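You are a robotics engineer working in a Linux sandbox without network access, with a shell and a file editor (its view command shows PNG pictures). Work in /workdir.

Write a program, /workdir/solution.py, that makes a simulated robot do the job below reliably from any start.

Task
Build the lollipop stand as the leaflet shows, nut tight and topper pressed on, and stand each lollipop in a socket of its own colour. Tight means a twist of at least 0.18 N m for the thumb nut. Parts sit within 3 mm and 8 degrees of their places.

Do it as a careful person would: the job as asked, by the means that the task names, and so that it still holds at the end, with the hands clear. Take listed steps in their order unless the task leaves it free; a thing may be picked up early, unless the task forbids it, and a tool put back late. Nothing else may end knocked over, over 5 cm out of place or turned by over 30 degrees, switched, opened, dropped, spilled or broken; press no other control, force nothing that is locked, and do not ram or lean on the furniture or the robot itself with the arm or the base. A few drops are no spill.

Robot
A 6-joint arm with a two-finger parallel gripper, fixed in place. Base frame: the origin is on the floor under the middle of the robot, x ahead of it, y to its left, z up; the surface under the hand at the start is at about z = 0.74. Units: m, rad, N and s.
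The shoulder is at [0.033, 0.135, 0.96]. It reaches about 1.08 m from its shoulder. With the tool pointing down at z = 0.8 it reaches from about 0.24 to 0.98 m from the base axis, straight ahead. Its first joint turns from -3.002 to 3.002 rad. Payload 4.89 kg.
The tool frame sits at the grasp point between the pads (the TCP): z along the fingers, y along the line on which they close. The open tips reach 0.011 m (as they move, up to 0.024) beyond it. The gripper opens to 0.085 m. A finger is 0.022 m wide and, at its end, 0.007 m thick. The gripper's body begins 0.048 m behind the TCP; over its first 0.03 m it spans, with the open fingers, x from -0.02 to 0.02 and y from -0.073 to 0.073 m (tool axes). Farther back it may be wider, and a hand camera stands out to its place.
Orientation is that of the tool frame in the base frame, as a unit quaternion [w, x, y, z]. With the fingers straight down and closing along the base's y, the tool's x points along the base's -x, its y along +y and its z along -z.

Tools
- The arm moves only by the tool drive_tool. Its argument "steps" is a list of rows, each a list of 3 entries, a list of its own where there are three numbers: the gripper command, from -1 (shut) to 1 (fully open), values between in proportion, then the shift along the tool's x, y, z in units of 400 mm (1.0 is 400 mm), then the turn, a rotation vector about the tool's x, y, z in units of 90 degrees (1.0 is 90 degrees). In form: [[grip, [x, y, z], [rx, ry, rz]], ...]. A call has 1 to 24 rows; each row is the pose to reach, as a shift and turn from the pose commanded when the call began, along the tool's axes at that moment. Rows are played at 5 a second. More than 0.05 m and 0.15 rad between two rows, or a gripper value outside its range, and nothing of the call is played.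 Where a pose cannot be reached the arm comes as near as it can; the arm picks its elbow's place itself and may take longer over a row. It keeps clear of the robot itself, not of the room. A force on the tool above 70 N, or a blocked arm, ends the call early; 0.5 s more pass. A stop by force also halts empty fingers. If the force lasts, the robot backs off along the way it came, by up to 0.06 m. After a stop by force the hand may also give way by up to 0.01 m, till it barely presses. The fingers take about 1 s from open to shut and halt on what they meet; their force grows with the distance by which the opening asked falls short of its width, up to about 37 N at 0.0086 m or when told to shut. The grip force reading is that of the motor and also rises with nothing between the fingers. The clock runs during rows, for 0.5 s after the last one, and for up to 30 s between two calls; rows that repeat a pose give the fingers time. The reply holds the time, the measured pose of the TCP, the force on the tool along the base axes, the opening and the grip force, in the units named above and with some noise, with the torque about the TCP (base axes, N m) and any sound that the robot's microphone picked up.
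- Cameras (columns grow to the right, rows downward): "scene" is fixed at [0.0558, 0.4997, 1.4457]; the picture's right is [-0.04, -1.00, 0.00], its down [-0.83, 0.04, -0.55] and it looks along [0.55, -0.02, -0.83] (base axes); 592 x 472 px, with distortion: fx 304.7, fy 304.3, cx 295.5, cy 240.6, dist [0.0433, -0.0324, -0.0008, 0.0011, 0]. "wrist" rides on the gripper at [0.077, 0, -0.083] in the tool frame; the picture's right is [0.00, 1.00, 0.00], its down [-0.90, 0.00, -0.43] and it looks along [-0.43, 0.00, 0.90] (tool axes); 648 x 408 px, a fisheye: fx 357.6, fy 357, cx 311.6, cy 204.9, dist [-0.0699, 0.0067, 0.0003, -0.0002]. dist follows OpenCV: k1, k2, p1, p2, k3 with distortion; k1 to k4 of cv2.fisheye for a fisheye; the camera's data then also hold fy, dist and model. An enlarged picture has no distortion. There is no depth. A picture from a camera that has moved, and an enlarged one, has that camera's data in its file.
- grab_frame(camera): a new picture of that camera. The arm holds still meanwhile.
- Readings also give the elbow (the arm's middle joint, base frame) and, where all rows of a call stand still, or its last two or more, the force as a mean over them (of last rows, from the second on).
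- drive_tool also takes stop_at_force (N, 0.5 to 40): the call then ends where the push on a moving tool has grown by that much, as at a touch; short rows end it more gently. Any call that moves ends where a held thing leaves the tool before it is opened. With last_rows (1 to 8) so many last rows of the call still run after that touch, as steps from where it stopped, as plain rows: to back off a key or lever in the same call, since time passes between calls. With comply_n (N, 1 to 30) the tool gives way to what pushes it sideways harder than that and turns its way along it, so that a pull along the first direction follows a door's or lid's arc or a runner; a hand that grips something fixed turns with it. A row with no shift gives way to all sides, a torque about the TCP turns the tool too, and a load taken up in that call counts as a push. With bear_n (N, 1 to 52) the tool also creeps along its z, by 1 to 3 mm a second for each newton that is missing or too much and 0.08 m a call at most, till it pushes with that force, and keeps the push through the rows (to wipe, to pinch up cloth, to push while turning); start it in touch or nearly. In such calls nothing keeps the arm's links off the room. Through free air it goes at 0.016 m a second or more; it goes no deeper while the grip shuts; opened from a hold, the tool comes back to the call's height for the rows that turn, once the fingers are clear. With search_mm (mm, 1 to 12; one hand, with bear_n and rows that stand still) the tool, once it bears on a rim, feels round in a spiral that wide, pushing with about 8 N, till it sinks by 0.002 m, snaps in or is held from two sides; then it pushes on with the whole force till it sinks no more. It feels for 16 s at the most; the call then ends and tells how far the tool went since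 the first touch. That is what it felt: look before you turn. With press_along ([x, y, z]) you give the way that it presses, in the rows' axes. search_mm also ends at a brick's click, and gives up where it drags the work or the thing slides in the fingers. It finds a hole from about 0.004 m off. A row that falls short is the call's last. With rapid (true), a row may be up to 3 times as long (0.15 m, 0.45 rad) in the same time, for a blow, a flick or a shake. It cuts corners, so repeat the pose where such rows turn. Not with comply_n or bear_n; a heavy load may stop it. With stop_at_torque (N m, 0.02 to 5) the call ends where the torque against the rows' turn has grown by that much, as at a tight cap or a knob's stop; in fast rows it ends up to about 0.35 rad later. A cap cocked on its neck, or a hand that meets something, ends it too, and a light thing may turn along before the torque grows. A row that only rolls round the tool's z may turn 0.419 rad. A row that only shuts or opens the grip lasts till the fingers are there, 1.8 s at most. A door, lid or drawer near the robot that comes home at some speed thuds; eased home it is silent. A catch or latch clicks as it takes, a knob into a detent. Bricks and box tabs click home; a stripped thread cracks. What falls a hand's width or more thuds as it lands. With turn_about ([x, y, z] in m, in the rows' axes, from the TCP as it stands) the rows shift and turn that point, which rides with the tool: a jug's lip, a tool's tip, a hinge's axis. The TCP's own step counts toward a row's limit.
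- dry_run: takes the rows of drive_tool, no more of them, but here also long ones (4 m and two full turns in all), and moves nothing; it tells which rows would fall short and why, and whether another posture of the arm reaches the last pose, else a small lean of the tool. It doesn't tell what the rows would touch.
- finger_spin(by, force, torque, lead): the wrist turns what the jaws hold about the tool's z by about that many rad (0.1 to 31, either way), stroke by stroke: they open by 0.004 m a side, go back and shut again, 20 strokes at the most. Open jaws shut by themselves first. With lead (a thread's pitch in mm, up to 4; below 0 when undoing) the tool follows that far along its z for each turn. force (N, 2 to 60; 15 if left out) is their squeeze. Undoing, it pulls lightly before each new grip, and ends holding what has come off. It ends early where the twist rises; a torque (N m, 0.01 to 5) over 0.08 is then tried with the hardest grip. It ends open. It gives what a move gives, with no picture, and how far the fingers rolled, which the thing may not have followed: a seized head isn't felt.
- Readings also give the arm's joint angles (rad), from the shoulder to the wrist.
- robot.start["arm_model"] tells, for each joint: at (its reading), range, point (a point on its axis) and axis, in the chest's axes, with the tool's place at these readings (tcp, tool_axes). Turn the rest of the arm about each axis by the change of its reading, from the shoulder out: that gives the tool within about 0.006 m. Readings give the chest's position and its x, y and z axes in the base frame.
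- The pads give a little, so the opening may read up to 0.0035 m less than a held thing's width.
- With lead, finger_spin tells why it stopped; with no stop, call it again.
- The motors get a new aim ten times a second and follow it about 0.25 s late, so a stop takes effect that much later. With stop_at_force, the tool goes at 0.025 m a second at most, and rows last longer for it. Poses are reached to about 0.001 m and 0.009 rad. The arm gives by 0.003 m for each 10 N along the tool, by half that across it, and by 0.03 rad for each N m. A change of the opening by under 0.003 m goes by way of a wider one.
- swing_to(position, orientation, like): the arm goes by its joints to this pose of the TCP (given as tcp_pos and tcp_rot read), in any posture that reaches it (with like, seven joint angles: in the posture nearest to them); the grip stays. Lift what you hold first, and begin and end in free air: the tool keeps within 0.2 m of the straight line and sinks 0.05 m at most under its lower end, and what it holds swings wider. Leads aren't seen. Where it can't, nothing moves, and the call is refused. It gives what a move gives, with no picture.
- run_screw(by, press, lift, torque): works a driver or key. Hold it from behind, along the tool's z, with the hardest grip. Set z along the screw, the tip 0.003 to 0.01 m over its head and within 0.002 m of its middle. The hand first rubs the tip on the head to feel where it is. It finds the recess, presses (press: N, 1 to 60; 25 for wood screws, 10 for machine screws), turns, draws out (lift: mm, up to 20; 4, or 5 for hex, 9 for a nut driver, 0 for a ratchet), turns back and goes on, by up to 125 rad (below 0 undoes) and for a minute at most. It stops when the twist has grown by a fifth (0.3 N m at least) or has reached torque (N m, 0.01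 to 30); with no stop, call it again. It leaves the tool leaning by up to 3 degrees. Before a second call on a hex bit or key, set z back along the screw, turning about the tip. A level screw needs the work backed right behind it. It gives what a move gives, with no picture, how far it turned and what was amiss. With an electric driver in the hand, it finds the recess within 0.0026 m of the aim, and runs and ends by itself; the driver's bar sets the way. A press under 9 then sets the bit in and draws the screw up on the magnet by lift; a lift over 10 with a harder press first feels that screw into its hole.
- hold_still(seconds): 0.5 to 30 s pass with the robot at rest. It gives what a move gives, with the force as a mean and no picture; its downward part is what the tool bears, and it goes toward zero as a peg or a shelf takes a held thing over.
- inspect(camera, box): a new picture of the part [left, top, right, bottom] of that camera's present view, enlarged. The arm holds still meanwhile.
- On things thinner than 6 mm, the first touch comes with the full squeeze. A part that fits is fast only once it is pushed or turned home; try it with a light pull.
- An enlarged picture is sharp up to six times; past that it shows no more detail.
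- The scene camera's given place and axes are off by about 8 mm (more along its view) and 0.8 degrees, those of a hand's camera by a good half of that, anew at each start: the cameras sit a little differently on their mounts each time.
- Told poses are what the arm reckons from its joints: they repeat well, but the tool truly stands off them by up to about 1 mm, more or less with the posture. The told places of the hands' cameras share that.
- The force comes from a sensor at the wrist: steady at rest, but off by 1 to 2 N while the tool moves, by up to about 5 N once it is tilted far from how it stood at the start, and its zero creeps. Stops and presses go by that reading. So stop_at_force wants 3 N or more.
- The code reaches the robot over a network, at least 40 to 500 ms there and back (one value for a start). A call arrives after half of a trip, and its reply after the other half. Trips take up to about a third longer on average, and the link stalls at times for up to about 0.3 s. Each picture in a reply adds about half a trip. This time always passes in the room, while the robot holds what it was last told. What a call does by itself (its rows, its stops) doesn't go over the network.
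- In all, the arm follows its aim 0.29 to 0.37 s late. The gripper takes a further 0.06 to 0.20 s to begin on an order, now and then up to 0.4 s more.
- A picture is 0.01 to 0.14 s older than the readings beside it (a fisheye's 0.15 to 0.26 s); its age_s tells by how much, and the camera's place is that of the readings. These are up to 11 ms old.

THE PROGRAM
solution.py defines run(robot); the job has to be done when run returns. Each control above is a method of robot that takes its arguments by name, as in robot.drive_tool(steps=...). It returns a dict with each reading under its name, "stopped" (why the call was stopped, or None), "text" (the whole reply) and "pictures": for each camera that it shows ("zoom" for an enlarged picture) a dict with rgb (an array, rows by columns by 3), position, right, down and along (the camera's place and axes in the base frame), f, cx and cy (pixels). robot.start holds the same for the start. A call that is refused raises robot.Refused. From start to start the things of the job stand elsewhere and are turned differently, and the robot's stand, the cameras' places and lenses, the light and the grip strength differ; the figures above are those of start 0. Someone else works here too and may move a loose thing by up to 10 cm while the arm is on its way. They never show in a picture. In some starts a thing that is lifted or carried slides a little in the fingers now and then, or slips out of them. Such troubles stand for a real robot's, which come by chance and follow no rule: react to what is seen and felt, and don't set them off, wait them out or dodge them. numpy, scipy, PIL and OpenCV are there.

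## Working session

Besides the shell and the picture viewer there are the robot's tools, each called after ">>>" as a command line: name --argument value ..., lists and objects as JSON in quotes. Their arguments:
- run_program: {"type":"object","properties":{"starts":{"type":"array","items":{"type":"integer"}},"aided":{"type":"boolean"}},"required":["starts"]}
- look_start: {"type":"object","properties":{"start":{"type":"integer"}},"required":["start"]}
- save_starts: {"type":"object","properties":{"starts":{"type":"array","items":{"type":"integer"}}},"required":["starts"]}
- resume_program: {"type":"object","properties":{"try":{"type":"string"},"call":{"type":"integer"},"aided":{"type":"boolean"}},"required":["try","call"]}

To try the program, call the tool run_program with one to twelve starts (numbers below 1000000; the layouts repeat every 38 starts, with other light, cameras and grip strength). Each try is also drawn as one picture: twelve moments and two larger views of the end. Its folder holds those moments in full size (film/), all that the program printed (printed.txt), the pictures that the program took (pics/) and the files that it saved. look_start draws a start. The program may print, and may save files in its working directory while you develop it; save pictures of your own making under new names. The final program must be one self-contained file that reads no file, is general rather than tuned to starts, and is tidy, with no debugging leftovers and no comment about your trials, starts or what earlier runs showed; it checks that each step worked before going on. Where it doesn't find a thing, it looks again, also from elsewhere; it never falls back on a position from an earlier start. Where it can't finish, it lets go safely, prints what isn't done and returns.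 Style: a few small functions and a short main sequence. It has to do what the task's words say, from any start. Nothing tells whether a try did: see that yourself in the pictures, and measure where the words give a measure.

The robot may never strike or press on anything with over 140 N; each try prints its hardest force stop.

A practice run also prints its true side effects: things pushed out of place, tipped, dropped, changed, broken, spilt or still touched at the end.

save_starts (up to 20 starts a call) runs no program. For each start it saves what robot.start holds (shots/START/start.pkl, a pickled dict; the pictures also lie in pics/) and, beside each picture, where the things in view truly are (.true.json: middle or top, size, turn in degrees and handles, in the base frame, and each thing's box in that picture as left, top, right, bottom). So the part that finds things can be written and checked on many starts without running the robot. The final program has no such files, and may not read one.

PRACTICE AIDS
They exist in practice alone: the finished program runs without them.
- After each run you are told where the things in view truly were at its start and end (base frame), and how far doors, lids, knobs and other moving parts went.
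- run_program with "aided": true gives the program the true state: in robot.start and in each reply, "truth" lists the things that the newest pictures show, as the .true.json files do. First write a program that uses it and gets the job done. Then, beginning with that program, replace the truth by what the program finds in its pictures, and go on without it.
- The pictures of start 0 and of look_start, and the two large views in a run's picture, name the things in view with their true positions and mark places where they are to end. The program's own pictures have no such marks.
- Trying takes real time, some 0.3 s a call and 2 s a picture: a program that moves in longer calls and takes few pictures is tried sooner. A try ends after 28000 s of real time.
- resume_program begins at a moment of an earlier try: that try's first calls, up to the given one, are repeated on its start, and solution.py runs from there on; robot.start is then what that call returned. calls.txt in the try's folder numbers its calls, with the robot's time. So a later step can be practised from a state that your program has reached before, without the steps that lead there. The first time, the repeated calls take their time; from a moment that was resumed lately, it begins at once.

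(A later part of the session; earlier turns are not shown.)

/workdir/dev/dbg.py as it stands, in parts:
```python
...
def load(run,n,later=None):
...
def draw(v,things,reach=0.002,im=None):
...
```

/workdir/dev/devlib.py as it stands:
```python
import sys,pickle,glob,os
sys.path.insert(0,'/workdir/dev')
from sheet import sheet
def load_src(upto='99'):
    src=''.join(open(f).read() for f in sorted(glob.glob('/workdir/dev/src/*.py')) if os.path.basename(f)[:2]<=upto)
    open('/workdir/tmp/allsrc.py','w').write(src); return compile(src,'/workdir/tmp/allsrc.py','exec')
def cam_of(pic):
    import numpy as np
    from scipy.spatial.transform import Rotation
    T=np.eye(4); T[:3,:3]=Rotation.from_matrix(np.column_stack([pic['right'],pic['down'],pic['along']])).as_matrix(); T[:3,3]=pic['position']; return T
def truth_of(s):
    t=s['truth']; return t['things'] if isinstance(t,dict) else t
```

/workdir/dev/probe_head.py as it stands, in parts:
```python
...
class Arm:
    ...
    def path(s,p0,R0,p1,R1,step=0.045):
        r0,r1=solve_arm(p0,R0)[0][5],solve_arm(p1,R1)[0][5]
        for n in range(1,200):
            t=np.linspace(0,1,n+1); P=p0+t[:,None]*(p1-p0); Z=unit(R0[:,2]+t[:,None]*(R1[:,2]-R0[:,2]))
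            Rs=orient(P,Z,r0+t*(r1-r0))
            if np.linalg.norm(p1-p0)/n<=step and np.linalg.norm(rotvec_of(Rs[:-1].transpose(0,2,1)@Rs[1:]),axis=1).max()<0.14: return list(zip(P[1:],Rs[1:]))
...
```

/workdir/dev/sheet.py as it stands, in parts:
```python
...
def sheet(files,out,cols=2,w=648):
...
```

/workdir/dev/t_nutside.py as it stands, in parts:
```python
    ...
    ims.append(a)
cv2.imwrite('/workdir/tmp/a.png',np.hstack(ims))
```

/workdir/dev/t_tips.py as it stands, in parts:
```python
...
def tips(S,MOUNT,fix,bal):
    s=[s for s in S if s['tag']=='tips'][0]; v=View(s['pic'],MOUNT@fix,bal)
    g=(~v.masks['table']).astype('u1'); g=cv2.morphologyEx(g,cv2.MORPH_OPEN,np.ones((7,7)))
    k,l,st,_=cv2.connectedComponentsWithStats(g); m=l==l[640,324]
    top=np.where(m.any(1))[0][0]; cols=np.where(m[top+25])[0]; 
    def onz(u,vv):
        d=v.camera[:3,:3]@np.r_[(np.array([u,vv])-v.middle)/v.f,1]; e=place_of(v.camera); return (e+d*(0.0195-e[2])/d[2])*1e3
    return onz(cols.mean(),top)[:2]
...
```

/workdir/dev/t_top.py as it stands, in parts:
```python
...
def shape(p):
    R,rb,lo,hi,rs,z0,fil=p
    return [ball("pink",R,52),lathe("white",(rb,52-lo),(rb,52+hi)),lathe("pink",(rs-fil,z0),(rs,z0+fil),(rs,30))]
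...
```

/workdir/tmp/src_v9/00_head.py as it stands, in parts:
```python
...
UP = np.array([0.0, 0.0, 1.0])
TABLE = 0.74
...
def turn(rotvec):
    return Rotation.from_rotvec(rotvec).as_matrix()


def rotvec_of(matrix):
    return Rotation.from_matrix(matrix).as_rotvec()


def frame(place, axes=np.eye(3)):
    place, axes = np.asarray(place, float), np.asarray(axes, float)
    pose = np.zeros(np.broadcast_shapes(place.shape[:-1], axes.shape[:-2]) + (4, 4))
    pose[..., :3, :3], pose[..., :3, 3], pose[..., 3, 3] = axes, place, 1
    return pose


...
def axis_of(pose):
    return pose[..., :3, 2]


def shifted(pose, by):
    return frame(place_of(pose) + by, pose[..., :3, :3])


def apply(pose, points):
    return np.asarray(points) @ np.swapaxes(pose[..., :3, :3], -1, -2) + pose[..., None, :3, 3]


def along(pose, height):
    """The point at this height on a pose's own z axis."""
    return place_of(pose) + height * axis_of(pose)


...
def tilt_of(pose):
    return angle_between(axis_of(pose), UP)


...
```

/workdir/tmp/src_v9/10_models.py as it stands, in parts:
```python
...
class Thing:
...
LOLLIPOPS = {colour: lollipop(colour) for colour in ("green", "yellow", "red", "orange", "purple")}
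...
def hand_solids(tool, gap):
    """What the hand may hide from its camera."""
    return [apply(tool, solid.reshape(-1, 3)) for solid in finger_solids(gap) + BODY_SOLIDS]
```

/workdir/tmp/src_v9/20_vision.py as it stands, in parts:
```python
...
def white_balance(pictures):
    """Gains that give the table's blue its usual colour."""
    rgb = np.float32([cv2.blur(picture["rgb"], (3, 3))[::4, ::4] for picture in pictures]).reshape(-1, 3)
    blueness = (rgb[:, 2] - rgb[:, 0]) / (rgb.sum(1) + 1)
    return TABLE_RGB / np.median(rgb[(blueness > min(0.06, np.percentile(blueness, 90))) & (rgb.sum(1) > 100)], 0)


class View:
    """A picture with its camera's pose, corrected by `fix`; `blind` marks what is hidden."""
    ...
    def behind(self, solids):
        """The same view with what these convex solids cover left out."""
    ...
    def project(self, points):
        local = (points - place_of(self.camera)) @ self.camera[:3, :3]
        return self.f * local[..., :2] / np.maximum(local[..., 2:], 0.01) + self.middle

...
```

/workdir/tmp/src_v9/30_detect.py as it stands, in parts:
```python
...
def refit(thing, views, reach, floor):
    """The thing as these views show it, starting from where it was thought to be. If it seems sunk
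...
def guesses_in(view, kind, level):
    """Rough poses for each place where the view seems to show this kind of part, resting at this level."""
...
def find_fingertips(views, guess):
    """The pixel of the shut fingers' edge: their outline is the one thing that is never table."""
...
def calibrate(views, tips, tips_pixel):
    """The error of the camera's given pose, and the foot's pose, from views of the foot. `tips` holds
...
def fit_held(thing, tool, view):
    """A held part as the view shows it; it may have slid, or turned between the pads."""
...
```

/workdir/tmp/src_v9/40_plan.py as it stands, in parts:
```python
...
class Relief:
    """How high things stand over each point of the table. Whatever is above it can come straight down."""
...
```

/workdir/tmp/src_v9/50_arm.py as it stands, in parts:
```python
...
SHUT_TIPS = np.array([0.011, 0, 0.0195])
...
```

View /workdir/runs/044_start3059/film.png

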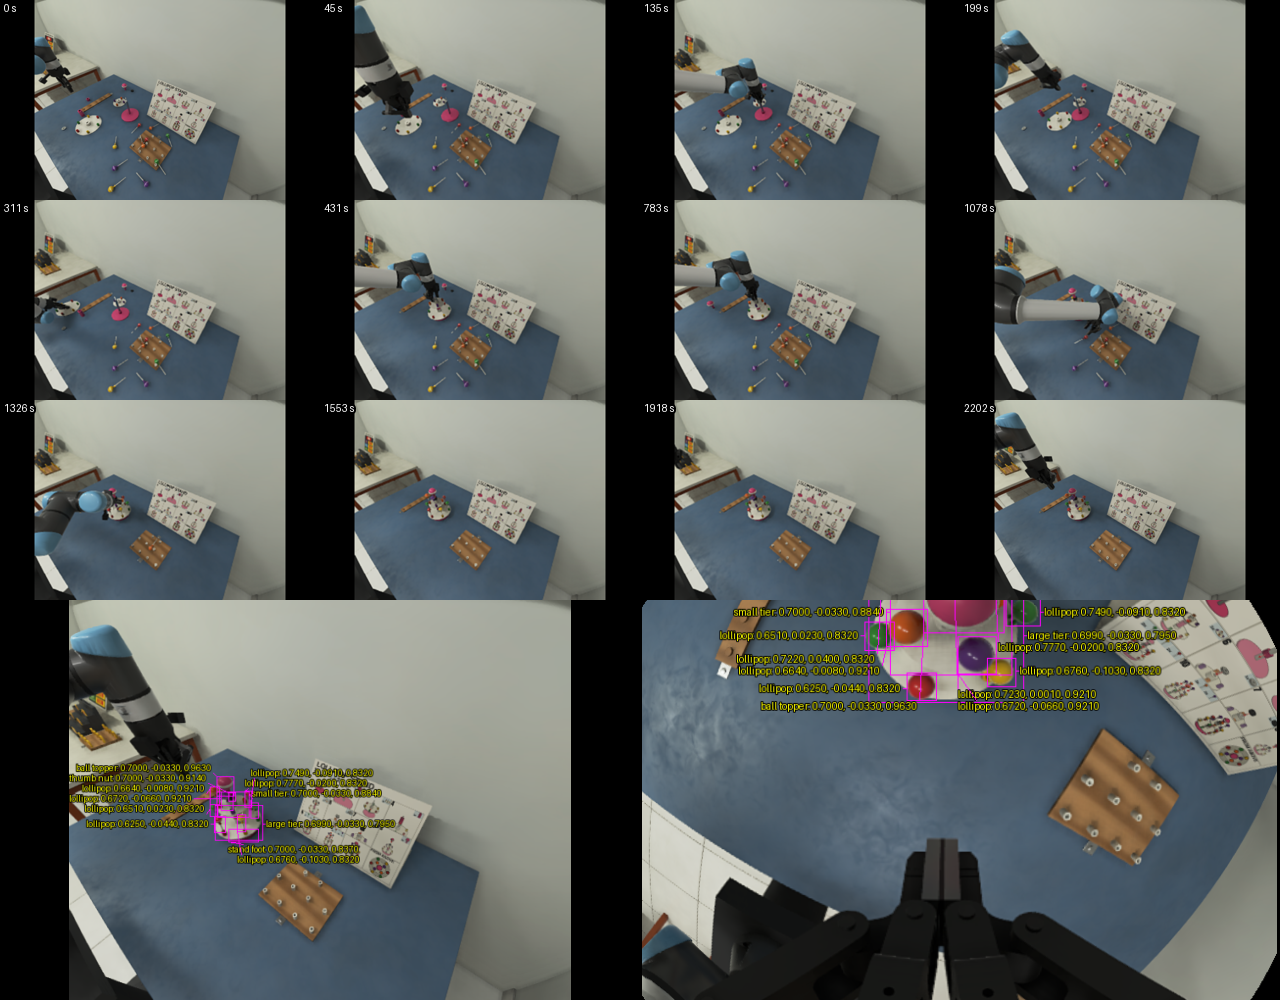

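```bash
cd /workdir; ls runs/044_start3059; ls runs/044_start3059/pics | wc -l; ls runs/044_start3059/pics | head -5; head -c 1500 runs/044_start3059/calls.txt; echo; cat dev/x_debug.py; cat dev/x_resume.py
```

```text
calls.txt
film
film.png
pics
printed.txt
solution.py
664
000_scene.json
000_scene.png
000_wrist.json
000_wrist.png
002_zoom.json
1 4.5 s drive_tool
2 4.8 s inspect
3 8.0 s drive_tool
4 8.3 s inspect
5 11.9 s drive_tool
6 12.2 s inspect
7 15.6 s drive_tool
8 15.8 s inspect
9 19.7 s drive_tool
10 20.0 s inspect
11 24.6 s drive_tool
12 24.9 s inspect
13 28.2 s drive_tool
14 28.5 s inspect
15 31.7 s drive_tool
16 32.0 s inspect
17 35.2 s drive_tool
18 35.5 s inspect
19 38.5 s drive_tool
20 38.7 s inspect
21 42.0 s drive_tool
22 42.2 s inspect
23 45.4 s drive_tool
24 45.6 s inspect
25 50.3 s drive_tool
26 50.5 s inspect
27 80.6 s drive_tool
28 80.8 s inspect
29 82.5 s drive_tool
30 87.0 s drive_tool
31 89.0 s drive_tool
32 90.5 s drive_tool
33 90.8 s inspect
34 95.0 s drive_tool
35 95.2 s inspect
36 97.2 s drive_tool
37 102.2 s drive_tool
38 107.2 s drive_tool
39 110.7 s drive_tool
40 113.3 s drive_tool
41 115.0 s drive_tool
42 115.2 s inspect
43 123.5 s drive_tool
44 128.0 s drive_tool
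45 130.0 s drive_tool
46 134.9 s drive_tool
47 138.0 s drive_tool
48 140.0 s drive_tool
49 141.5 s drive_tool
50 142.9 s drive_tool
51 147.2 s drive_tool
52 147.4 s inspect
53 150.8 s drive_tool
54 151.0 s inspect
55 154.7 s drive_tool
56 154.9 s inspect
57 158.4 s drive_tool
58 158.6 s inspect
59 162.6 s drive_tool
60 162.8 s inspect
61 168.0 s drive_tool
62 169.3 s drive_tool
63 169.6 s inspect
64 177.3 s drive_tool
65 177.5 s inspect
66 179.4 s drive_tool
67 183.9 s drive_tool
68 185.8 s drive_tool
69 187.3 s drive_tool
70 187.6 s inspect
71 190.8 s drive_tool
72 192.8 s drive_tool
73 194.1 s drive_tool
74 199.0 s drive_t


# ================================================================ development only
import pickle as _pickle, time as _time, os as _os, traceback as _tb
_log = open("log.txt", "w", buffering=1)
_state = dict(n=0, calls=0, clock=0, arm=None, scene=None, im=None, view=None)
np.set_printoptions(precision=1, suppress=True, linewidth=200)


def _say(*a):
    print(f"[{_state['calls']:4d} {_state['clock']:6.1f}]", *a, file=_log)


def _wrap(owner, name):
    def deco(new):
        old = owner[name] if isinstance(owner, dict) else getattr(owner, name)
        def both(*a, **k):
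            return new(old, *a, **k)
        if isinstance(owner, dict):
            owner[name] = both
        else:
            setattr(owner, name, both)
    return deco


def _mm(v):
    return np.asarray(v) * 1000


def _lean(hold):
    a = -axis_of(hold)
    return np.degrees([np.arctan2(a[0], a[2]), np.arcsin(a[1])])


@_wrap(Arm, "call")
def _(old, self, control, **k):
    _state["arm"] = self
    _state["calls"] += 1
    if _state["clock"] > _state.get("cap", 1900):
        raise SystemError("out of time")
    r = old(self, control, **k)
    _state["clock"] = r.get("clock", _state["clock"])
    _state["truth"] = r.get("truth")
    _state["grip"] = max(_state.get("grip", 0), r.get("gripper_force", 0))
    _state.setdefault("twists", []).append(r.get("wrist_torque", [0, 0, 0])[2])
    if "out of reach" in r.get("text", ""):
        _say("  ?? SHORT", r["text"].partition("out of reach")[2].partition("\n")[0])
    if _state["calls"] == 1:
        _say(list(r))
    heard = [l for l in r.get("text", "").split("\n") if "heard" in l]
    if r.get("stopped") or heard or control == "finger_spin":
        _say("   ", control, "STOP" if r.get("stopped") else "", (r.get("stopped") or "").split(": the force on the tool changed")[0], heard or "", "F", r.get("contact_force"), "z", r.get("tcp_pos")[2], "w", r.get("width"), r["text"].split("\n")[0][:150] if control == "finger_spin" else "")
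    return r


@_wrap(Arm, "snap")
def _(old, self, *a):
    shot = old(self, *a), self.pose, self.width
    _state["n"] += 1
    _os.makedirs("shots", exist_ok=True)
    scene = _state["scene"]
    pack = lambda things: [(t.kind.name, t.pose.copy()) for t in things]
    pic = dict(shot[0], rgb=cv2.imencode(".png", shot[0]["rgb"])[1])
    _pickle.dump(dict(pic=pic, tool=shot[1], width=shot[2], fix=self.fix, balance=self.balance, truth=_state["truth"],
                      held=pack([self.held] if self.held else []), calls=_state["calls"],
                      scene=scene and dict(fixtures=pack(scene.things()[:4]), stand=pack(scene.stand), loose=pack(scene.loose), bare=scene.bare, failed=list(scene.failed_grips))),
                 open(f"shots/{_state['n']:03d}.pkl", "wb"))
    return shot[0]


@_wrap(Scene, "__init__")
def _(old, self, *a):
    old(self, *a)
    _state["scene"] = self
    _say("scene: foot", _mm(place_of(self.foot.pose)), "yaw", np.degrees(bearing(self.foot.pose[:3, 0])).round(1), round(self.foot.score, 2),
         "fixtures", [round(t.score, 2) for t in self.things()[:3]], "loose", len(self.loose),
         [(t.kind.name, round(t.score, 2)) for t in self.loose if t.score < 0.75], "fix", _mm(place_of(_state["arm"].fix)), np.degrees(rotvec_of(_state["arm"].fix[:3, :3])))


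@_wrap(Scene, "confirm")
def _(old, self, thing, view):
    before, known = thing.pose, list(self.loose)
    seen = refit(thing, [self.unhidden(view, thing)], 0.008, self.floor)
    _say(f"  #{_state['n']} confirm", thing.kind.name, f"s {seen.score:.2f} moved", _mm(seen.middle - thing.middle), f"tilt {np.degrees(tilt_of(seen.pose)):.0f}")
    old(self, thing, view)
    if np.linalg.norm(seen.middle - thing.middle) > 0.003 or abs(tilt_of(seen.pose) - tilt_of(thing.pose)) > 0.2:
        _say("  ?? RESEEN", thing.kind.name, _mm(thing.middle - seen.middle), f"tilt {np.degrees(tilt_of(thing.pose)):.0f}")


@_wrap(Scene, "observe")
def _(old, self, view):
    known = list(self.loose)
    old(self, view)
    gone, new = [t for t in known if t not in self.loose], [t for t in self.loose if t not in known]
    if gone or new:
        _say(f"  #{_state['n']} observe: gone", [(t.kind.name, _mm(t.middle).round()) for t in gone], "new", [(t.kind.name, _mm(t.middle).round(), round(t.score, 2)) for t in new])


@_wrap(Scene, "fit_host")
def _(old, self, host, view):
    before, _state["fits"] = host.pose, []
    try:
        old(self, host, view)
    finally:
        _say(f"       host {host.kind.name}", _mm(place_of(host.pose) - place_of(before)), "turn", np.degrees(rotvec_of(host.pose[:3, :3] @ before[:3, :3].T)), "s", _state["fits"])


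@_wrap(globals(), "fit")
def _(old, *a):
    r = old(*a)
    _state.setdefault("fits", []).append(round(float(r[1]), 2))
    return r


@_wrap(globals(), "measure_hold")
def _(old, arm):
    before, _state["fits"] = arm.held, []
    try:
        return old(arm)
    finally:
        h, k = arm.held, arm.held.kind
        _say(f"  #{_state['n']} hold s", _state["fits"], "grip", _mm(along(h.pose, k.grip)), "lean", _lean(h.pose), "tip moved", _mm(place_of(h.pose) - place_of(before.pose)), f"w {arm.width * 1000:.1f}")
        if np.linalg.norm(place_of(h.pose) - place_of(before.pose)) > 0.004:
            _say("  ?? HOLD CHANGED", k.name, _mm(place_of(h.pose) - place_of(before.pose)), f"#{_state['n']}")


@_wrap(globals(), "grasp")
def _(old, arm, scene, thing, grip):
    _say("   grasp", "BY STICK" * (grip.kind is not thing.kind), f"cost {grip.cost:.1f} gap {grip.gap * 1000:.0f} lean", _lean(inv(grip.tool) @ thing.pose).round(), f"tool tilt {180 - np.degrees(tilt_of(grip.tool)):.0f}")
    return old(arm, scene, thing, grip)


@_wrap(globals(), "pick")
def _(old, arm, scene, thing, goals):
    _say("PICK", thing.kind.name, _mm(thing.middle).round(), f"tilt {np.degrees(tilt_of(thing.pose)):.0f}", "goals", len(goals))
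    return old(arm, scene, thing, goals)


@_wrap(globals(), "lower")
def _(old, arm, spot, tool):
    r = old(arm, spot, tool)
    _say("   lower on" if r else "  ?? MISSED", spot.host.kind.name if spot.host else "table", f"short {(arm.pose[2, 3] - tool[2, 3]) * 1000:.1f} raised {((tool @ arm.held.pose)[2, 3] - spot.pose[2, 3]) * 1000:.1f}", "side", _mm(place_of(arm.pose) - place_of(tool))[:2], arm.held.kind.name)
    return r


@_wrap(Scene, "shows")
def _(old, self, thing, views):
    _state["fits"] = []
    r = old(self, thing, views)
    if len(views) == 1 or _state["fits"][-1] < 0.7:
        _say(f"  #{_state['n']} shows", thing.kind.name, r, _state["fits"])
    return r


@_wrap(globals(), "runs_into_socket")
def _(old, arm, spot):
    r = old(arm, spot)
    _say(f"  #{_state['n']}", "in socket" if r else "?? NOT IN SOCKET", spot.host.kind.name)
    return r


@_wrap(globals(), "twist_home")
def _(old, *a):
    _state["twists"] = []
    r = old(*a)
    _say("   twist", r, _state["twists"])
    _say("   grip", _state.get("grip"))
    return r


@_wrap(Scene, "find_stand")
def _(old, self, views):
    _state["fits"], before = [], [(t, t.pose) for t in self.stand if t.kind.keyed]
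    try:
        old(self, views)
    finally:
        _say(f"  #{_state['n']} find_stand", _state["fits"][:4], [(_mm(place_of(t.pose) - place_of(p)), np.degrees(rotvec_of(t.pose[:3, :3] @ p[:3, :3].T))[2].round(1).item()) for t, p in before])


@_wrap(globals(), "find_post")
def _(old, arm, disc):
    r = old(arm, disc)
    _say(f"  #{_state['n']} post s {r.score:.2f}", _mm(place_of(r.pose) - place_of(disc)), "turned", ((np.degrees(bearing(r.pose[:3, 0]) - bearing(disc[:3, 0])) + 90) % 180 - 90).round(1))
    return r


@_wrap(globals(), "tighten")
def _(old, arm, scene):
    old(arm, scene)
    _say("   nut at", _mm(place_of(scene.stand[-1].pose) - place_of(scene.foot.pose)), _state["fits"][-2:])


@_wrap(globals(), "move_foot")
def _(old, arm, scene, site):
    _say("?? MOVE FOOT by", _mm(place_of(site) - place_of(scene.foot.pose)))
    old(arm, scene, site)
    _say("?? foot off site by", _mm(place_of(scene.foot.pose) - place_of(site)))


@_wrap(globals(), "move_part")
def _(old, arm, scene, thing, goals):
    r = old(arm, scene, thing, goals)
    _say(f"  #{_state['n']} left", thing.kind.name, "at goal" if r else "at halt")
    return r


@_wrap(globals(), "give_up")
def _(old, arm, scene, trouble):
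    _say("!! GIVE UP", "".join(_tb.format_exception(trouble)))
    old(arm, scene, trouble)


@_wrap(globals(), "draw_out")
def _(old, arm, scene, thing):
    _say("?? DRAW OUT", thing.kind.name, _mm(thing.middle - scene.foot.middle))
    old(arm, scene, thing)
    _say("?? no way to draw out")


@_wrap(Scene, "discover")
def _(old, self, views, tier=None):
    known = list(self.loose)
    old(self, views, tier)
    if tier and (new := [t for t in self.loose if t not in known]):
        _say("?? ON TIER", [(t.kind.name, _mm(t.middle - tier.middle).round(), round(t.score, 2)) for t in new])


def _trouble(self, *a):
    Exception.__init__(self, *a)
    _say("!! TROUBLE", *a)


Trouble.__init__ = _trouble


@_wrap(globals(), "run")
def _(old, robot):
    t = _time.time()
    try:
        old(robot)
    except Exception:
        _say(_tb.format_exc())
        print("CRASH")
    _say(f"END real {_time.time() - t:.0f}s cpu {_time.process_time():.0f}s pictures {_state['n']} MB {__import__('resource').getrusage(0).ru_maxrss >> 10}")


def _restore(robot, path):
    d = _pickle.load(open(path, "rb"))
    kinds = {k.name: k for k in LOOSE + [FOOT, RACK, TRAY, LEAFLET, WALL]}
    un = lambda l: [Thing(kinds[n], p) for n, p in l]
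    arm = Arm(robot)
    arm.fix, arm.balance, arm.gap = d["fix"], d["balance"], 0
    sc = Scene.__new__(Scene)
    sc.rack, sc.tray, sc.leaflet, sc.wall = un(d["scene"]["fixtures"])
    sc.stand, sc.loose, sc.bare, sc.doubts, sc.failed_grips = un(d["scene"]["stand"]), un(d["scene"]["loose"]), d["scene"]["bare"], [], []
    sc.foot, sc.floor = sc.stand[0], Relief([sc.rack.pieces[0].points, sc.tray.pieces[0].points])
    _state["scene"] = sc
    return arm, sc
```

```bash
cd /workdir; awk '$2>1320 && $2<1480' runs/044_start3059/calls.txt | awk '{printf "%s:%s:%s ", $1,$2,substr($4,1,1)}'; echo; ls runs/044_start3059/pics | grep png | tr '\n' ' ' | cut -c1-4000; cat dev/sheet.py; ls runs/044_start3059/film
```

```text
560:1321.0:d 561:1321.3:i 562:1326.5:d 563:1328.2:d 564:1328.5:i 565:1330.2:d 566:1334.3:d 567:1334.6:i 568:1336.5:d 569:1338.2:d 570:1338.4:i 571:1343.3:d 572:1343.5:i 573:1350.5:d 574:1353.0:d 575:1353.2:i 576:1358.4:d 577:1358.7:i 578:1362.6:d 579:1362.8:i 580:1365.0:d 581:1369.6:d 582:1371.3:d 583:1372.8:d 584:1373.0:i 585:1377.0:d 586:1377.2:i 587:1379.0:d 588:1380.9:d 589:1382.2:d 590:1387.1:d 591:1392.0:d 592:1393.8:d 593:1394.0:i 594:1397.3:d 595:1397.5:i 596:1401.2:d 597:1401.4:i 598:1404.9:d 599:1405.1:i 600:1409.0:d 601:1409.2:i 602:1415.5:d 603:1415.8:i 604:1417.4:d 605:1422.0:d 606:1423.7:d 607:1425.2:d 608:1425.4:i 609:1430.6:d 610:1434.3:d 611:1434.5:i 612:1439.9:d 613:1442.6:d 614:1442.8:i 615:1445.0:d 616:1449.2:d 617:1449.4:i 618:1451.5:d 619:1453.2:d 620:1453.4:i 621:1454.9:d 622:1460.8:d 623:1462.3:d 624:1462.6:i 625:1465.8:d 626:1466.0:i 627:1469.7:d 628:1470.0:i 629:1473.4:d 630:1473.7:i 631:1477.5:d 632:1477.8:i 
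000_scene.png 000_wrist.png 002_zoom.png 005_zoom.png 007_zoom.png 010_zoom.png 012_zoom.png 015_zoom.png 017_zoom.png 020_zoom.png 022_zoom.png 025_zoom.png 027_zoom.png 030_zoom.png 032_zoom.png 036_zoom.png 042_zoom.png 045_zoom.png 054_zoom.png 067_zoom.png 070_zoom.png 072_zoom.png 074_zoom.png 077_zoom.png 080_zoom.png 083_zoom.png 089_zoom.png 096_zoom.png 098_zoom.png 1000_zoom.png 1002_zoom.png 1004_zoom.png 1006_zoom.png 1008_zoom.png 100_zoom.png 1010_zoom.png 1012_zoom.png 1014_zoom.png 1016_zoom.png 1018_zoom.png 1020_zoom.png 1022_zoom.png 1025_zoom.png 1028_zoom.png 1030_zoom.png 1032_zoom.png 1034_zoom.png 1036_zoom.png 1038_zoom.png 103_zoom.png 1042_zoom.png 1044_zoom.png 1046_zoom.png 1048_zoom.png 1050_zoom.png 1054_zoom.png 1056_zoom.png 1058_zoom.png 105_zoom.png 1060_zoom.png 1062_zoom.png 108_zoom.png 111_zoom.png 117_zoom.png 123_zoom.png 125_zoom.png 127_zoom.png 129_zoom.png 132_zoom.png 135_zoom.png 137_zoom.png 143_zoom.png 145_zoom.png 151_zoom.png 153_zoom.png 159_zoom.png 161_zoom.png 169_zoom.png 171_zoom.png 177_zoom.png 179_zoom.png 187_zoom.png 189_zoom.png 194_zoom.png 197_zoom.png 203_zoom.png 206_zoom.png 211_zoom.png 213_zoom.png 219_zoom.png 221_zoom.png 226_zoom.png 229_zoom.png 234_zoom.png 236_zoom.png 241_zoom.png 244_zoom.png 249_zoom.png 384_zoom.png 386_zoom.png 388_zoom.png 390_zoom.png 392_zoom.png 394_zoom.png 400_zoom.png 402_zoom.png 407_zoom.png 409_zoom.png 414_zoom.png 418_zoom.png 421_zoom.png 424_zoom.png 426_zoom.png 431_zoom.png 434_zoom.png 437_zoom.png 441_zoom.png 443_zoom.png 448_zoom.png 450_zoom.png 457_zoom.png 459_zoom.png 465_zoom.png 467_zoom.png 470_zoom.png 473_zoom.png 475_zoom.png 480_zoom.png 482_zoom.png 489_zoom.png 492_zoom.png 497_zoom.png 499_zoom.png 502_zoom.png 505_zoom.png 507_zoom.png 512_zoom.png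 514_zoom.png 522_zoom.png 524_zoom.png 529_zoom.png 532_zoom.png 535_zoom.png 538_zoom.png 541_zoom.png 546_zoom.png 548_zoom.png 556_zoom.png 558_zoom.png 563_zoom.png 565_zoom.png 568_zoom.png 571_zoom.png 574_zoom.png 579_zoom.png 583_zoom.png 586_zoom.png 589_zoom.png 591_zoom.png 596_zoom.png 599_zoom.png 602_zoom.png 605_zoom.png 607_zoom.png 612_zoom.png 616_zoom.png 619_zoom.png 622_zoom.png 624_zoom.png 627_zoom.png 629_zoom.png 631_zoom.png 636_zoom.png 638_zoom.png 645_zoom.png 648_zoom.png 650_zoom.png 652_zoom.png 654_zoom.png 656_zoom.png 661_zoom.png 664_zoom.png 667_zoom.png 670_zoom.png 673_zoom.png 677_zoom.png 679_zoom.png 681_zoom.png 684_zoom.png 686_zoom.png 689_zoom.png 691_zoom.png 693_zoom.png 695_zoom.png 697_zoom.png 699_zoom.png 701_zoom.png 703_zoom.png 705_zoom.png 707_zoom.png 709_zoom.png 711_zoom.png 713_zoom.png 715_zoom.png 717_zoom.png 720_zoom.png 722_zoom.png 724_zoom.png 727_zoom.png 729_zoom.png 731_zoom.png 733_zoom.png 737_zoom.png 739_zoom.png 741_zoom.png 743_zoom.png 745_zoom.png 748_zoom.png 750_zoom.png 752_zoom.png 754_zoom.png 756_zoom.png 758_zoom.png 760_zoom.png 762_zoom.png 764_zoom.png 766_zoom.png 768_zoom.png 771_zoom.png 773_zoom.png 775_zoom.png 777_zoom.png 780_zoom.png 782_zoom.png 784_zoom.png 786_zoom.png 788_zoom.png 790_zoom.png 792_zoom.png 796_zoom.png 798_zoom.png 800_zoom.png 802_zoom.png 804_zoom.png 807_zoom.png 809_zoom.png 811_zoom.png 813_zoom.png 815_zoom.png 818_zoom.png 820_zoom.png 822_zoom.png 824_zoom.png 826_zoom.png 828_zoom.png 830_zoom.png 832_zoom.png 834_zoom.png 836_zoom.png 839_zoom.png 841_zoom.png 843_zoom.png 845_zoom.png 847_zoom.png 849_zoom.png 851_zoom.png 855_zoom.png 857_zoom.png 859_zoom.png 861_zoom.png 863_zoom.png 868_zoom.png 870_zoom.png 872_zoom.png 874_zoom.png 876_zoom.png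 878_zoom.png 880_zoom.png 882_zoom.png 884_zoom.png 886_zoom.png 888_zoom.png 890_zoom.png 892_zoom.png 894_zoom.png 896_zoom.png 898_zoom.png 900_zoom.png 902_zoom.png 904_zoom.png 907_zoom.png 909_zoom.png 911_zoom.png 913_zoom.png 915_zoom.png 918_zoom.png 920_zoom.png 924_zoom.png 926_zoom.png 928_zoom.png 930_zoom.png 932_zoom.png 935_zoom.png 937_zoom.png 939_zoom.png 941_
import sys,cv2,numpy as np
def sheet(files,out,cols=2,w=648):
    ims=[]
    for f in files:
        im=cv2.imread(f) if isinstance(f,str) else f
        im=cv2.resize(im,(w,int(im.shape[0]*w/im.shape[1])),interpolation=cv2.INTER_AREA)
        if isinstance(f,str): cv2.putText(im,f.split('/')[-1][:-4],(5,16),0,0.5,(0,0,255),1)
        ims.append(im)
    h=max(i.shape[0] for i in ims)
    ims=[np.pad(i,((0,h-i.shape[0]),(0,0),(0,0))) for i in ims]
    while len(ims)%cols: ims.append(ims[0]*0)
    cv2.imwrite(out,np.vstack([np.hstack(ims[i:i+cols]) for i in range(0,len(ims),cols)]))
if __name__=='__main__':
    sheet(sys.argv[4:],sys.argv[1],int(sys.argv[2]),int(sys.argv[3]))
00_0s.png
01_45s.png
02_135s.png
03_199s.png
04_311s.png
05_431s.png
06_783s.png
07_1078s.png
08_1326s.png
09_1553s.png
10_1918s.png
11_2202s.png
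```

```bash
cd /workdir; python3 - <<'E'
import sys,glob,re,cv2,numpy as np
sys.path.insert(0,'dev')
from sheet import sheet
run='runs/044_start3059'
pics=sorted(glob.glob(run+'/pics/*_zoom.png'),key=lambda f:int(re.search(r'(\d+)_zoom',f)[1]))
calls=[l.split() for l in open(run+'/calls.txt')]
ins=[c for c in calls if c[-1]=='inspect']
print(len(pics),len(ins))
sel=[(p,c) for p,c in zip(pics,ins) if 1335<float(c[1])<1480]
ims=[]
for p,c in sel:
    im=cv2.imread(p); im=cv2.resize(im,(380,int(im.shape[0]*380/im.shape[1])),interpolation=cv2.INTER_AREA)
    cv2.putText(im,f"{c[0]} {c[1]} {p.split('/')[-1][:-9]}",(5,16),0,0.5,(0,255,255),1); ims.append(im)
sheet(ims,'tmp/a.png',4,380)
E
```

```text
330 330
```

View /workdir/tmp/a.png

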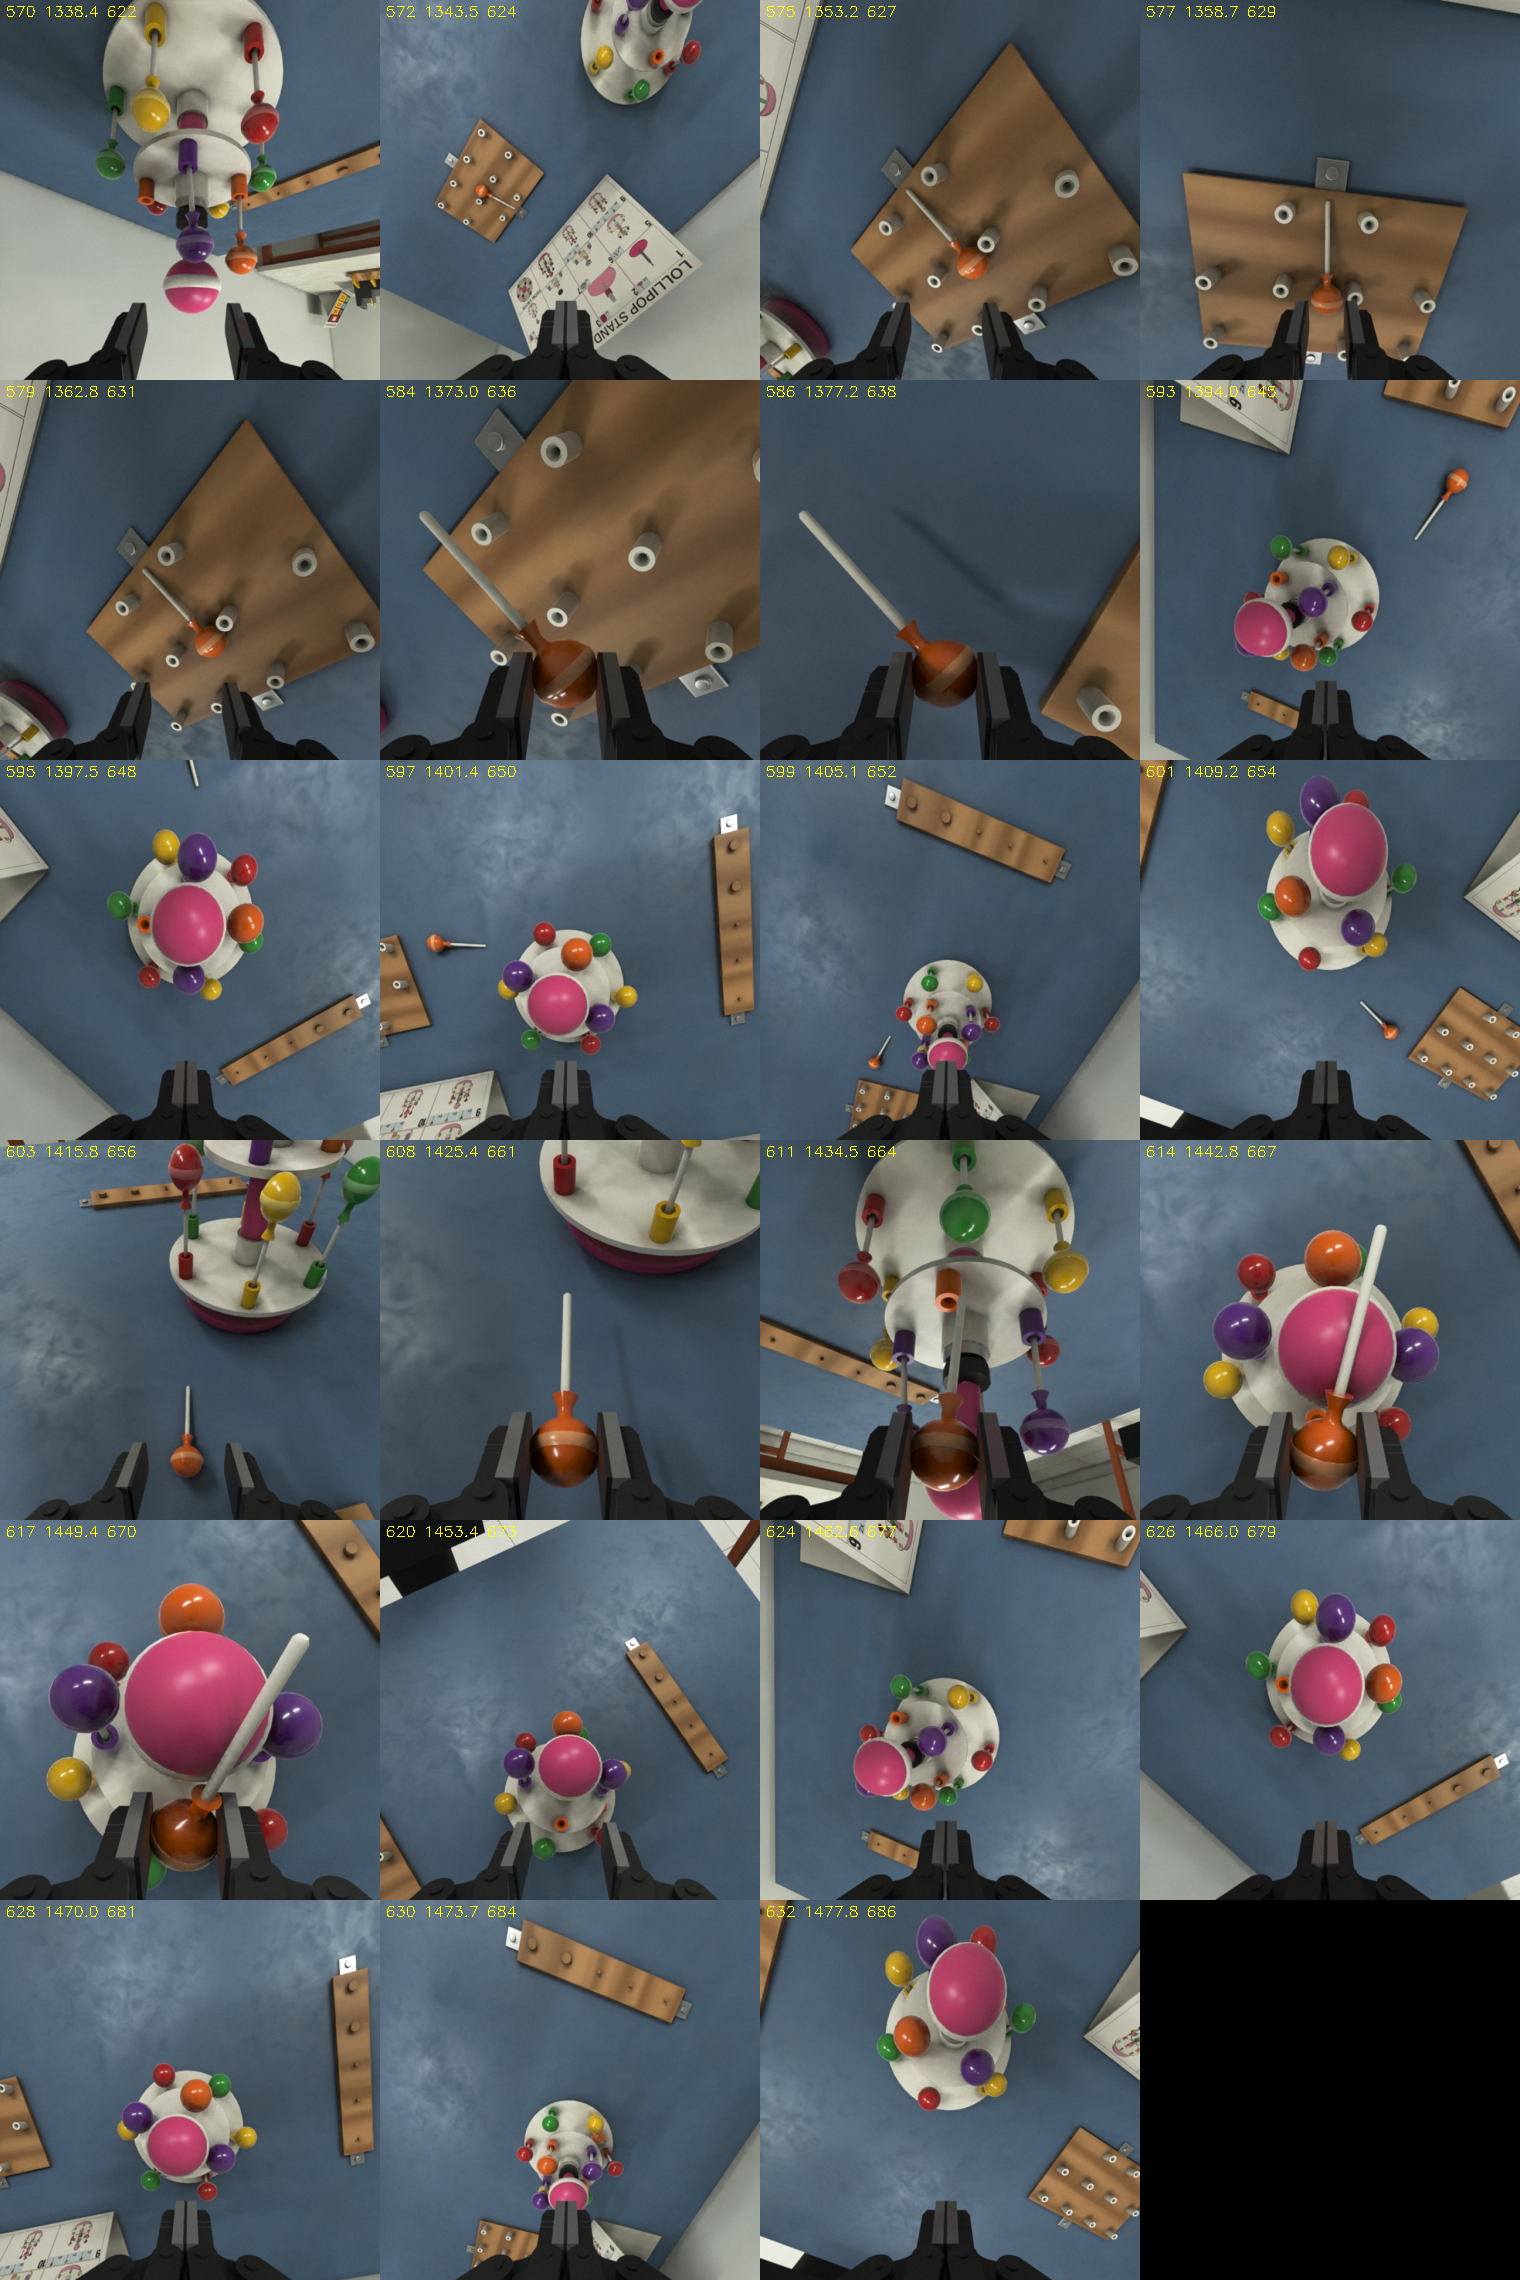

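```bash
cd /workdir; cat runs/044_start3059/pics/000_wrist.json; echo; cat runs/044_start3059/pics/664_zoom.json; echo; cat runs/044_start3059/pics/656_zoom.json; echo; cat dev/dbg.py; cat dev/t_mem.py | head -30; cat dev/t_hold.py; cat dev/t_tipall.py
```

```text
{"position": [0.4519, 0.1863, 1.0899], "right": [0.0039, 1.0, -0.0018], "down": [0.904, -0.0027, 0.4276], "along": [0.4276, -0.0032, -0.904], "f": 357.6, "cx": 311.6, "cy": 204.9, "fy": 357.0, "dist": [-0.0699, 0.0067, 0.0003, -0.0002], "model": "fisheye", "age_s": 0.206}
{"position": [0.8203, -0.1686, 1.0334], "right": [-0.7868, -0.6171, -0.0028], "down": [-0.3479, 0.4398, 0.8279], "along": [-0.5097, 0.6524, -0.5608], "f": 610.5, "cx": 322.8, "cy": 397.2, "age_s": 0.201}
{"position": [0.5659, -0.2825, 0.9367], "right": [0.9687, -0.2483, 0.0055], "down": [-0.2194, -0.8661, -0.449], "along": [0.1163, 0.4338, -0.8935], "f": 398.9, "cx": 323.0, "cy": 469.1, "age_s": 0.223}
from devlib import *
exec(load_src('60'))
np.set_printoptions(precision=1,suppress=True,linewidth=200)
KINDS={k.name:k for k in LOOSE+[FOOT,RACK,TRAY,LEAFLET,WALL]}
def un(l): return [Thing(KINDS[n],p) for n,p in l]
class FakeArm(Arm):
    def __init__(s,d):
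        s.pose=s.aim=d['tool']; s.width=d['width']; s.fix=d['fix']; s.balance=d['balance']; s.held=(un(d['held']) or [None])[0]
def load(run,n,later=None):
    d=pickle.load(open(glob.glob(f'/workdir/runs/{run}/shots/{n:03d}.pkl')[0],'rb'))
    d['pic']['rgb']=cv2.imdecode(d['pic']['rgb'],1)
    e=d if later is None else pickle.load(open(glob.glob(f'/workdir/runs/{run}/shots/{later:03d}.pkl')[0],'rb'))
    if later: d.update(fix=e['fix'],balance=e['balance'])
    arm=FakeArm(d); sc=None
    if e['scene']:
        sc=Scene.__new__(Scene); sc.rack,sc.tray,sc.leaflet,sc.wall=un(e['scene']['fixtures']); sc.stand=un(e['scene']['stand']); sc.foot=sc.stand[0]; sc.loose=un(e['scene']['loose']); sc.bare=e['scene']['bare']; sc.doubts=[]; sc.floor=Relief([sc.rack.pieces[0].points, sc.tray.pieces[0].points]); sc.failed_grips=[]
    if arm.balance is None: arm.balance=white_balance([d['pic']])
    return arm,sc,View(d['pic'],arm.balance,arm.fix).behind(hand_solids(d['tool'],d['width']))
def draw(v,things,reach=0.002,im=None):
    if im is None:
        im=np.clip(v.rgb*(110/v.level),0,255).astype('u1')[:,:,::-1].copy()
        cv2.drawContours(im,cv2.findContours(v.blind,cv2.RETR_LIST,cv2.CHAIN_APPROX_NONE)[0],-1,(255,255,0),1)
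    for t in things:
        if t.kind is WALL: continue
        e=match_edges(v,t.pose,t.kind.shape,reach); p=v.project(apply(t.pose,e.points)); m=abs(misses(e,t.pose))
        for q,c,x in zip(p,e.clear,m): cv2.circle(im,tuple((q*8).round().astype(int)),8,(0,255,0) if c and x<1.2 else (0,255,255) if c else (0,0,255),-1,cv2.LINE_AA,3)
    return im
def show(run,ns,cols=3,w=648,later=None):
    ims=[]
    for n in ns:
        arm,sc,v=load(run,n,later); th=(sc.things() if sc else [])+([Thing(arm.held.kind,arm.pose@arm.held.pose)] if arm.held else [])
        im=draw(v,th); cv2.putText(im,str(n),(5,25),0,.8,(0,0,255),2); ims.append(im)
    sheet(ims,'/workdir/tmp/a.png',cols,w)
if __name__=='__main__':
    ns=list(map(int,sys.argv[2:])); show(sys.argv[1],ns,3,648 if len(ns)<=3 else 540)
from t_cal3 import *
import resource,time
class Rb:
    pass
def offline_survey(run):
    sh=shots(run); it=iter(sh)
    arm=FakeArm(dict(tool=np.eye(4),width=0,fix=np.eye(4),balance=None,held=[]))
    arm.travel=lambda *a:None
    def snap(*a):
        p,arm.pose,arm.width=next(it); return p
    arm.snap=snap
    globals()['x']=0
    import dbg; dbg.find_post=lambda arm,disc:Thing(FOOT,disc); dbg.roughly_find_foot=lambda arm:np.array([.5,.4,.75])
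    return arm,survey(arm)
if __name__=='__main__':
    t=time.time(); arm,sc=offline_survey(sys.argv[1]); print(len(sc.loose),time.time()-t,'s; peak MB',resource.getrusage(0).ru_maxrss/1024)
from dbg import *
run=sys.argv[1]; ims=[]
for n in map(int,sys.argv[2:]):
    arm,sc,v=load(run,n)
    if arm.held:
        k=arm.held.kind; b=arm.held.pose
        try: arm.look=lambda box:v; measure_hold(arm)
        except Trouble as t: print(t)
        h=arm.held; print(n,k.name,round(h.score,2),'moved',1000*(h.pose[:3,3]-b[:3,3]),'grip',1000*along(h.pose,k.grip),'turn',np.degrees(rotvec_of(h.pose[:3,:3]@b[:3,:3].T)))
        th=[Thing(k,arm.pose@h.pose)]
    else:
        th=[]
        for t in sc.loose:
            if v.shows(t.middle) and v.depth(t.middle)<0.25:
                s=refit(t,[sc.unhidden(v,t)],0.008); print(n,t.kind.name,round(s.score,2),1000*(s.middle-t.middle),np.degrees(tilt_of(s.pose)).round(1)); th.append(s)
    im=draw(v,th); cv2.putText(im,str(n),(5,25),0,.8,(0,0,255),2); ims.append(im)
sheet(ims,'/workdir/tmp/a.png',3,540)
from dbg import *
import os
res=[]
for run in sys.argv[1:]:
  for d in sorted(glob.glob(f'/workdir/runs/{run}*')):
    r=os.path.basename(d); last=None
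    for f in sorted(glob.glob(d+'/shots/*.pkl')):
        n=int(f[-7:-4]); h=pickle.load(open(f,'rb'))['held']
        if not h or 'lollipop' not in h[0][0]: last=None; continue
        arm,sc,v=load(r+'/',n) if 0 else load(r,n)
        if last is not None: arm.held=last
        b=arm.held.pose; arm.look=lambda box:v
        try: measure_hold(arm)
        except Trouble as t: print(r,n,t)
        m=1000*(arm.held.pose[:3,3]-b[:3,3]); res.append((last is not None,np.linalg.norm(m[:3])))
        if np.linalg.norm(m)>2.0: print(f'{r}:{n}','again' if last is not None else 'first',m,round(arm.held.score,2),'lean',np.degrees(np.arctan2(-b[0,2],-b[2,2])).round())
        last=arm.held
res=np.array(res); print(len(res),[np.percentile(res[res[:,0]==k,1],[50,80,95]).round(2).tolist() for k in (0,1)])
```

>>> save_starts --starts '[3059]'

```text
shots/3059: start.pkl, pics/000_scene.true.json, pics/000_wrist.true.json
```

```bash
cd /workdir/dev; cat > t_final.py <<'E'
from dbg import *
import re,dbg
def final_shots(run):
    start=int(run.split('start')[1]); s=pickle.load(open(f'/workdir/shots/{start}/start.pkl','rb'))
    tool=frame(s['tcp_pos'],Rotation.from_quat(np.roll(s['tcp_rot'],-1)).as_matrix())
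    cam=lambda p:frame(p['position'],turn(rotvec_of(np.column_stack([p[n] for n in('right','down','along')]))))
    rel=inv(tool)@cam(s['pictures']['wrist'])
    pics=sorted(glob.glob(f'/workdir/runs/{run}/pics/*_zoom.png'),key=lambda f:int(re.search(r'(\d+)_zoom',f)[1]))
    ins=[int(l.split()[0]) for l in open(f'/workdir/runs/{run}/calls.txt') if l.split()[-1]=='inspect']
    def get(call):
        f=pics[ins.index(call)]; p=json.load(open(f[:-3]+'json')); p['rgb']=cv2.imread(f)[:,:,::-1].copy()
        return p,cam(p)@inv(rel)
    return ins,get
def calib(run):
    ins,get=final_shots(run); pictures,tools=zip(*[get(c) for c in ins[:12]])
    bal=white_balance(pictures); views=[View(p,bal) for p in pictures]; tips=[apply(t,SHUT_TIPS)[0] for t in tools]
    fix,disc=calibrate(views[:5],tips,find_fingertips(views,views[0].project(tips[0])))
    def at(call,width):
        p,tool=get(call); return tool,View(p,bal,fix).behind(hand_solids(tool,width))
    return at
def lean(h):
    a=-axis_of(h); return np.degrees([np.arctan2(a[0],a[2]),np.arcsin(a[1])])
if __name__=='__main__':
    at=calib('044_start3059'); K=LOLLIPOPS['orange']; floor=Relief([])
    tool,v=at(603,0.045)
    th=max((refit(Thing(K,p),[v],.006,floor) for p in guesses_in(v,K,TABLE)),key=lambda t:t.score); print(th.score,th.middle*1e3)
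    tool,v=at(608,0.026); hold=inv(shifted(tool,-0.07*UP))@th.pose; print(lean(hold)); ims=[]
    for c in (608,611,614,617):
        tool,v=at(c,0.026); s=fit_held(Thing(K,tool@hold),tool,v); hold=inv(tool)@s.pose
        print(c,s.score,lean(hold),along(hold,K.grip)*1e3,'tool tilt',180-np.degrees(tilt_of(tool)),'tilt',np.degrees(tilt_of(s.pose))); ims.append(draw(v,[s]))
    sheet(ims,'/workdir/tmp/a.png',2,700)
E
python3 t_final.py
```

```text
Traceback (most recent call last):
  File "/workdir/dev/t_final.py", line 24, in <module>
    at=calib('044_start3059'); K=LOLLIPOPS['orange']; floor=Relief([])
  File "/workdir/dev/t_final.py", line 15, in calib
    ins,get=final_shots(run); pictures,tools=zip(*[get(c) for c in ins[:12]])
                                                   ~~~^^^
  File "/workdir/dev/t_final.py", line 11, in get
    f=pics[ins.index(call)]; p=json.load(open(f[:-3]+'json')); p['rgb']=cv2.imread(f)[:,:,::-1].copy()
                               ^^^^
NameError: name 'json' is not defined. Did you forget to import 'json'?
```

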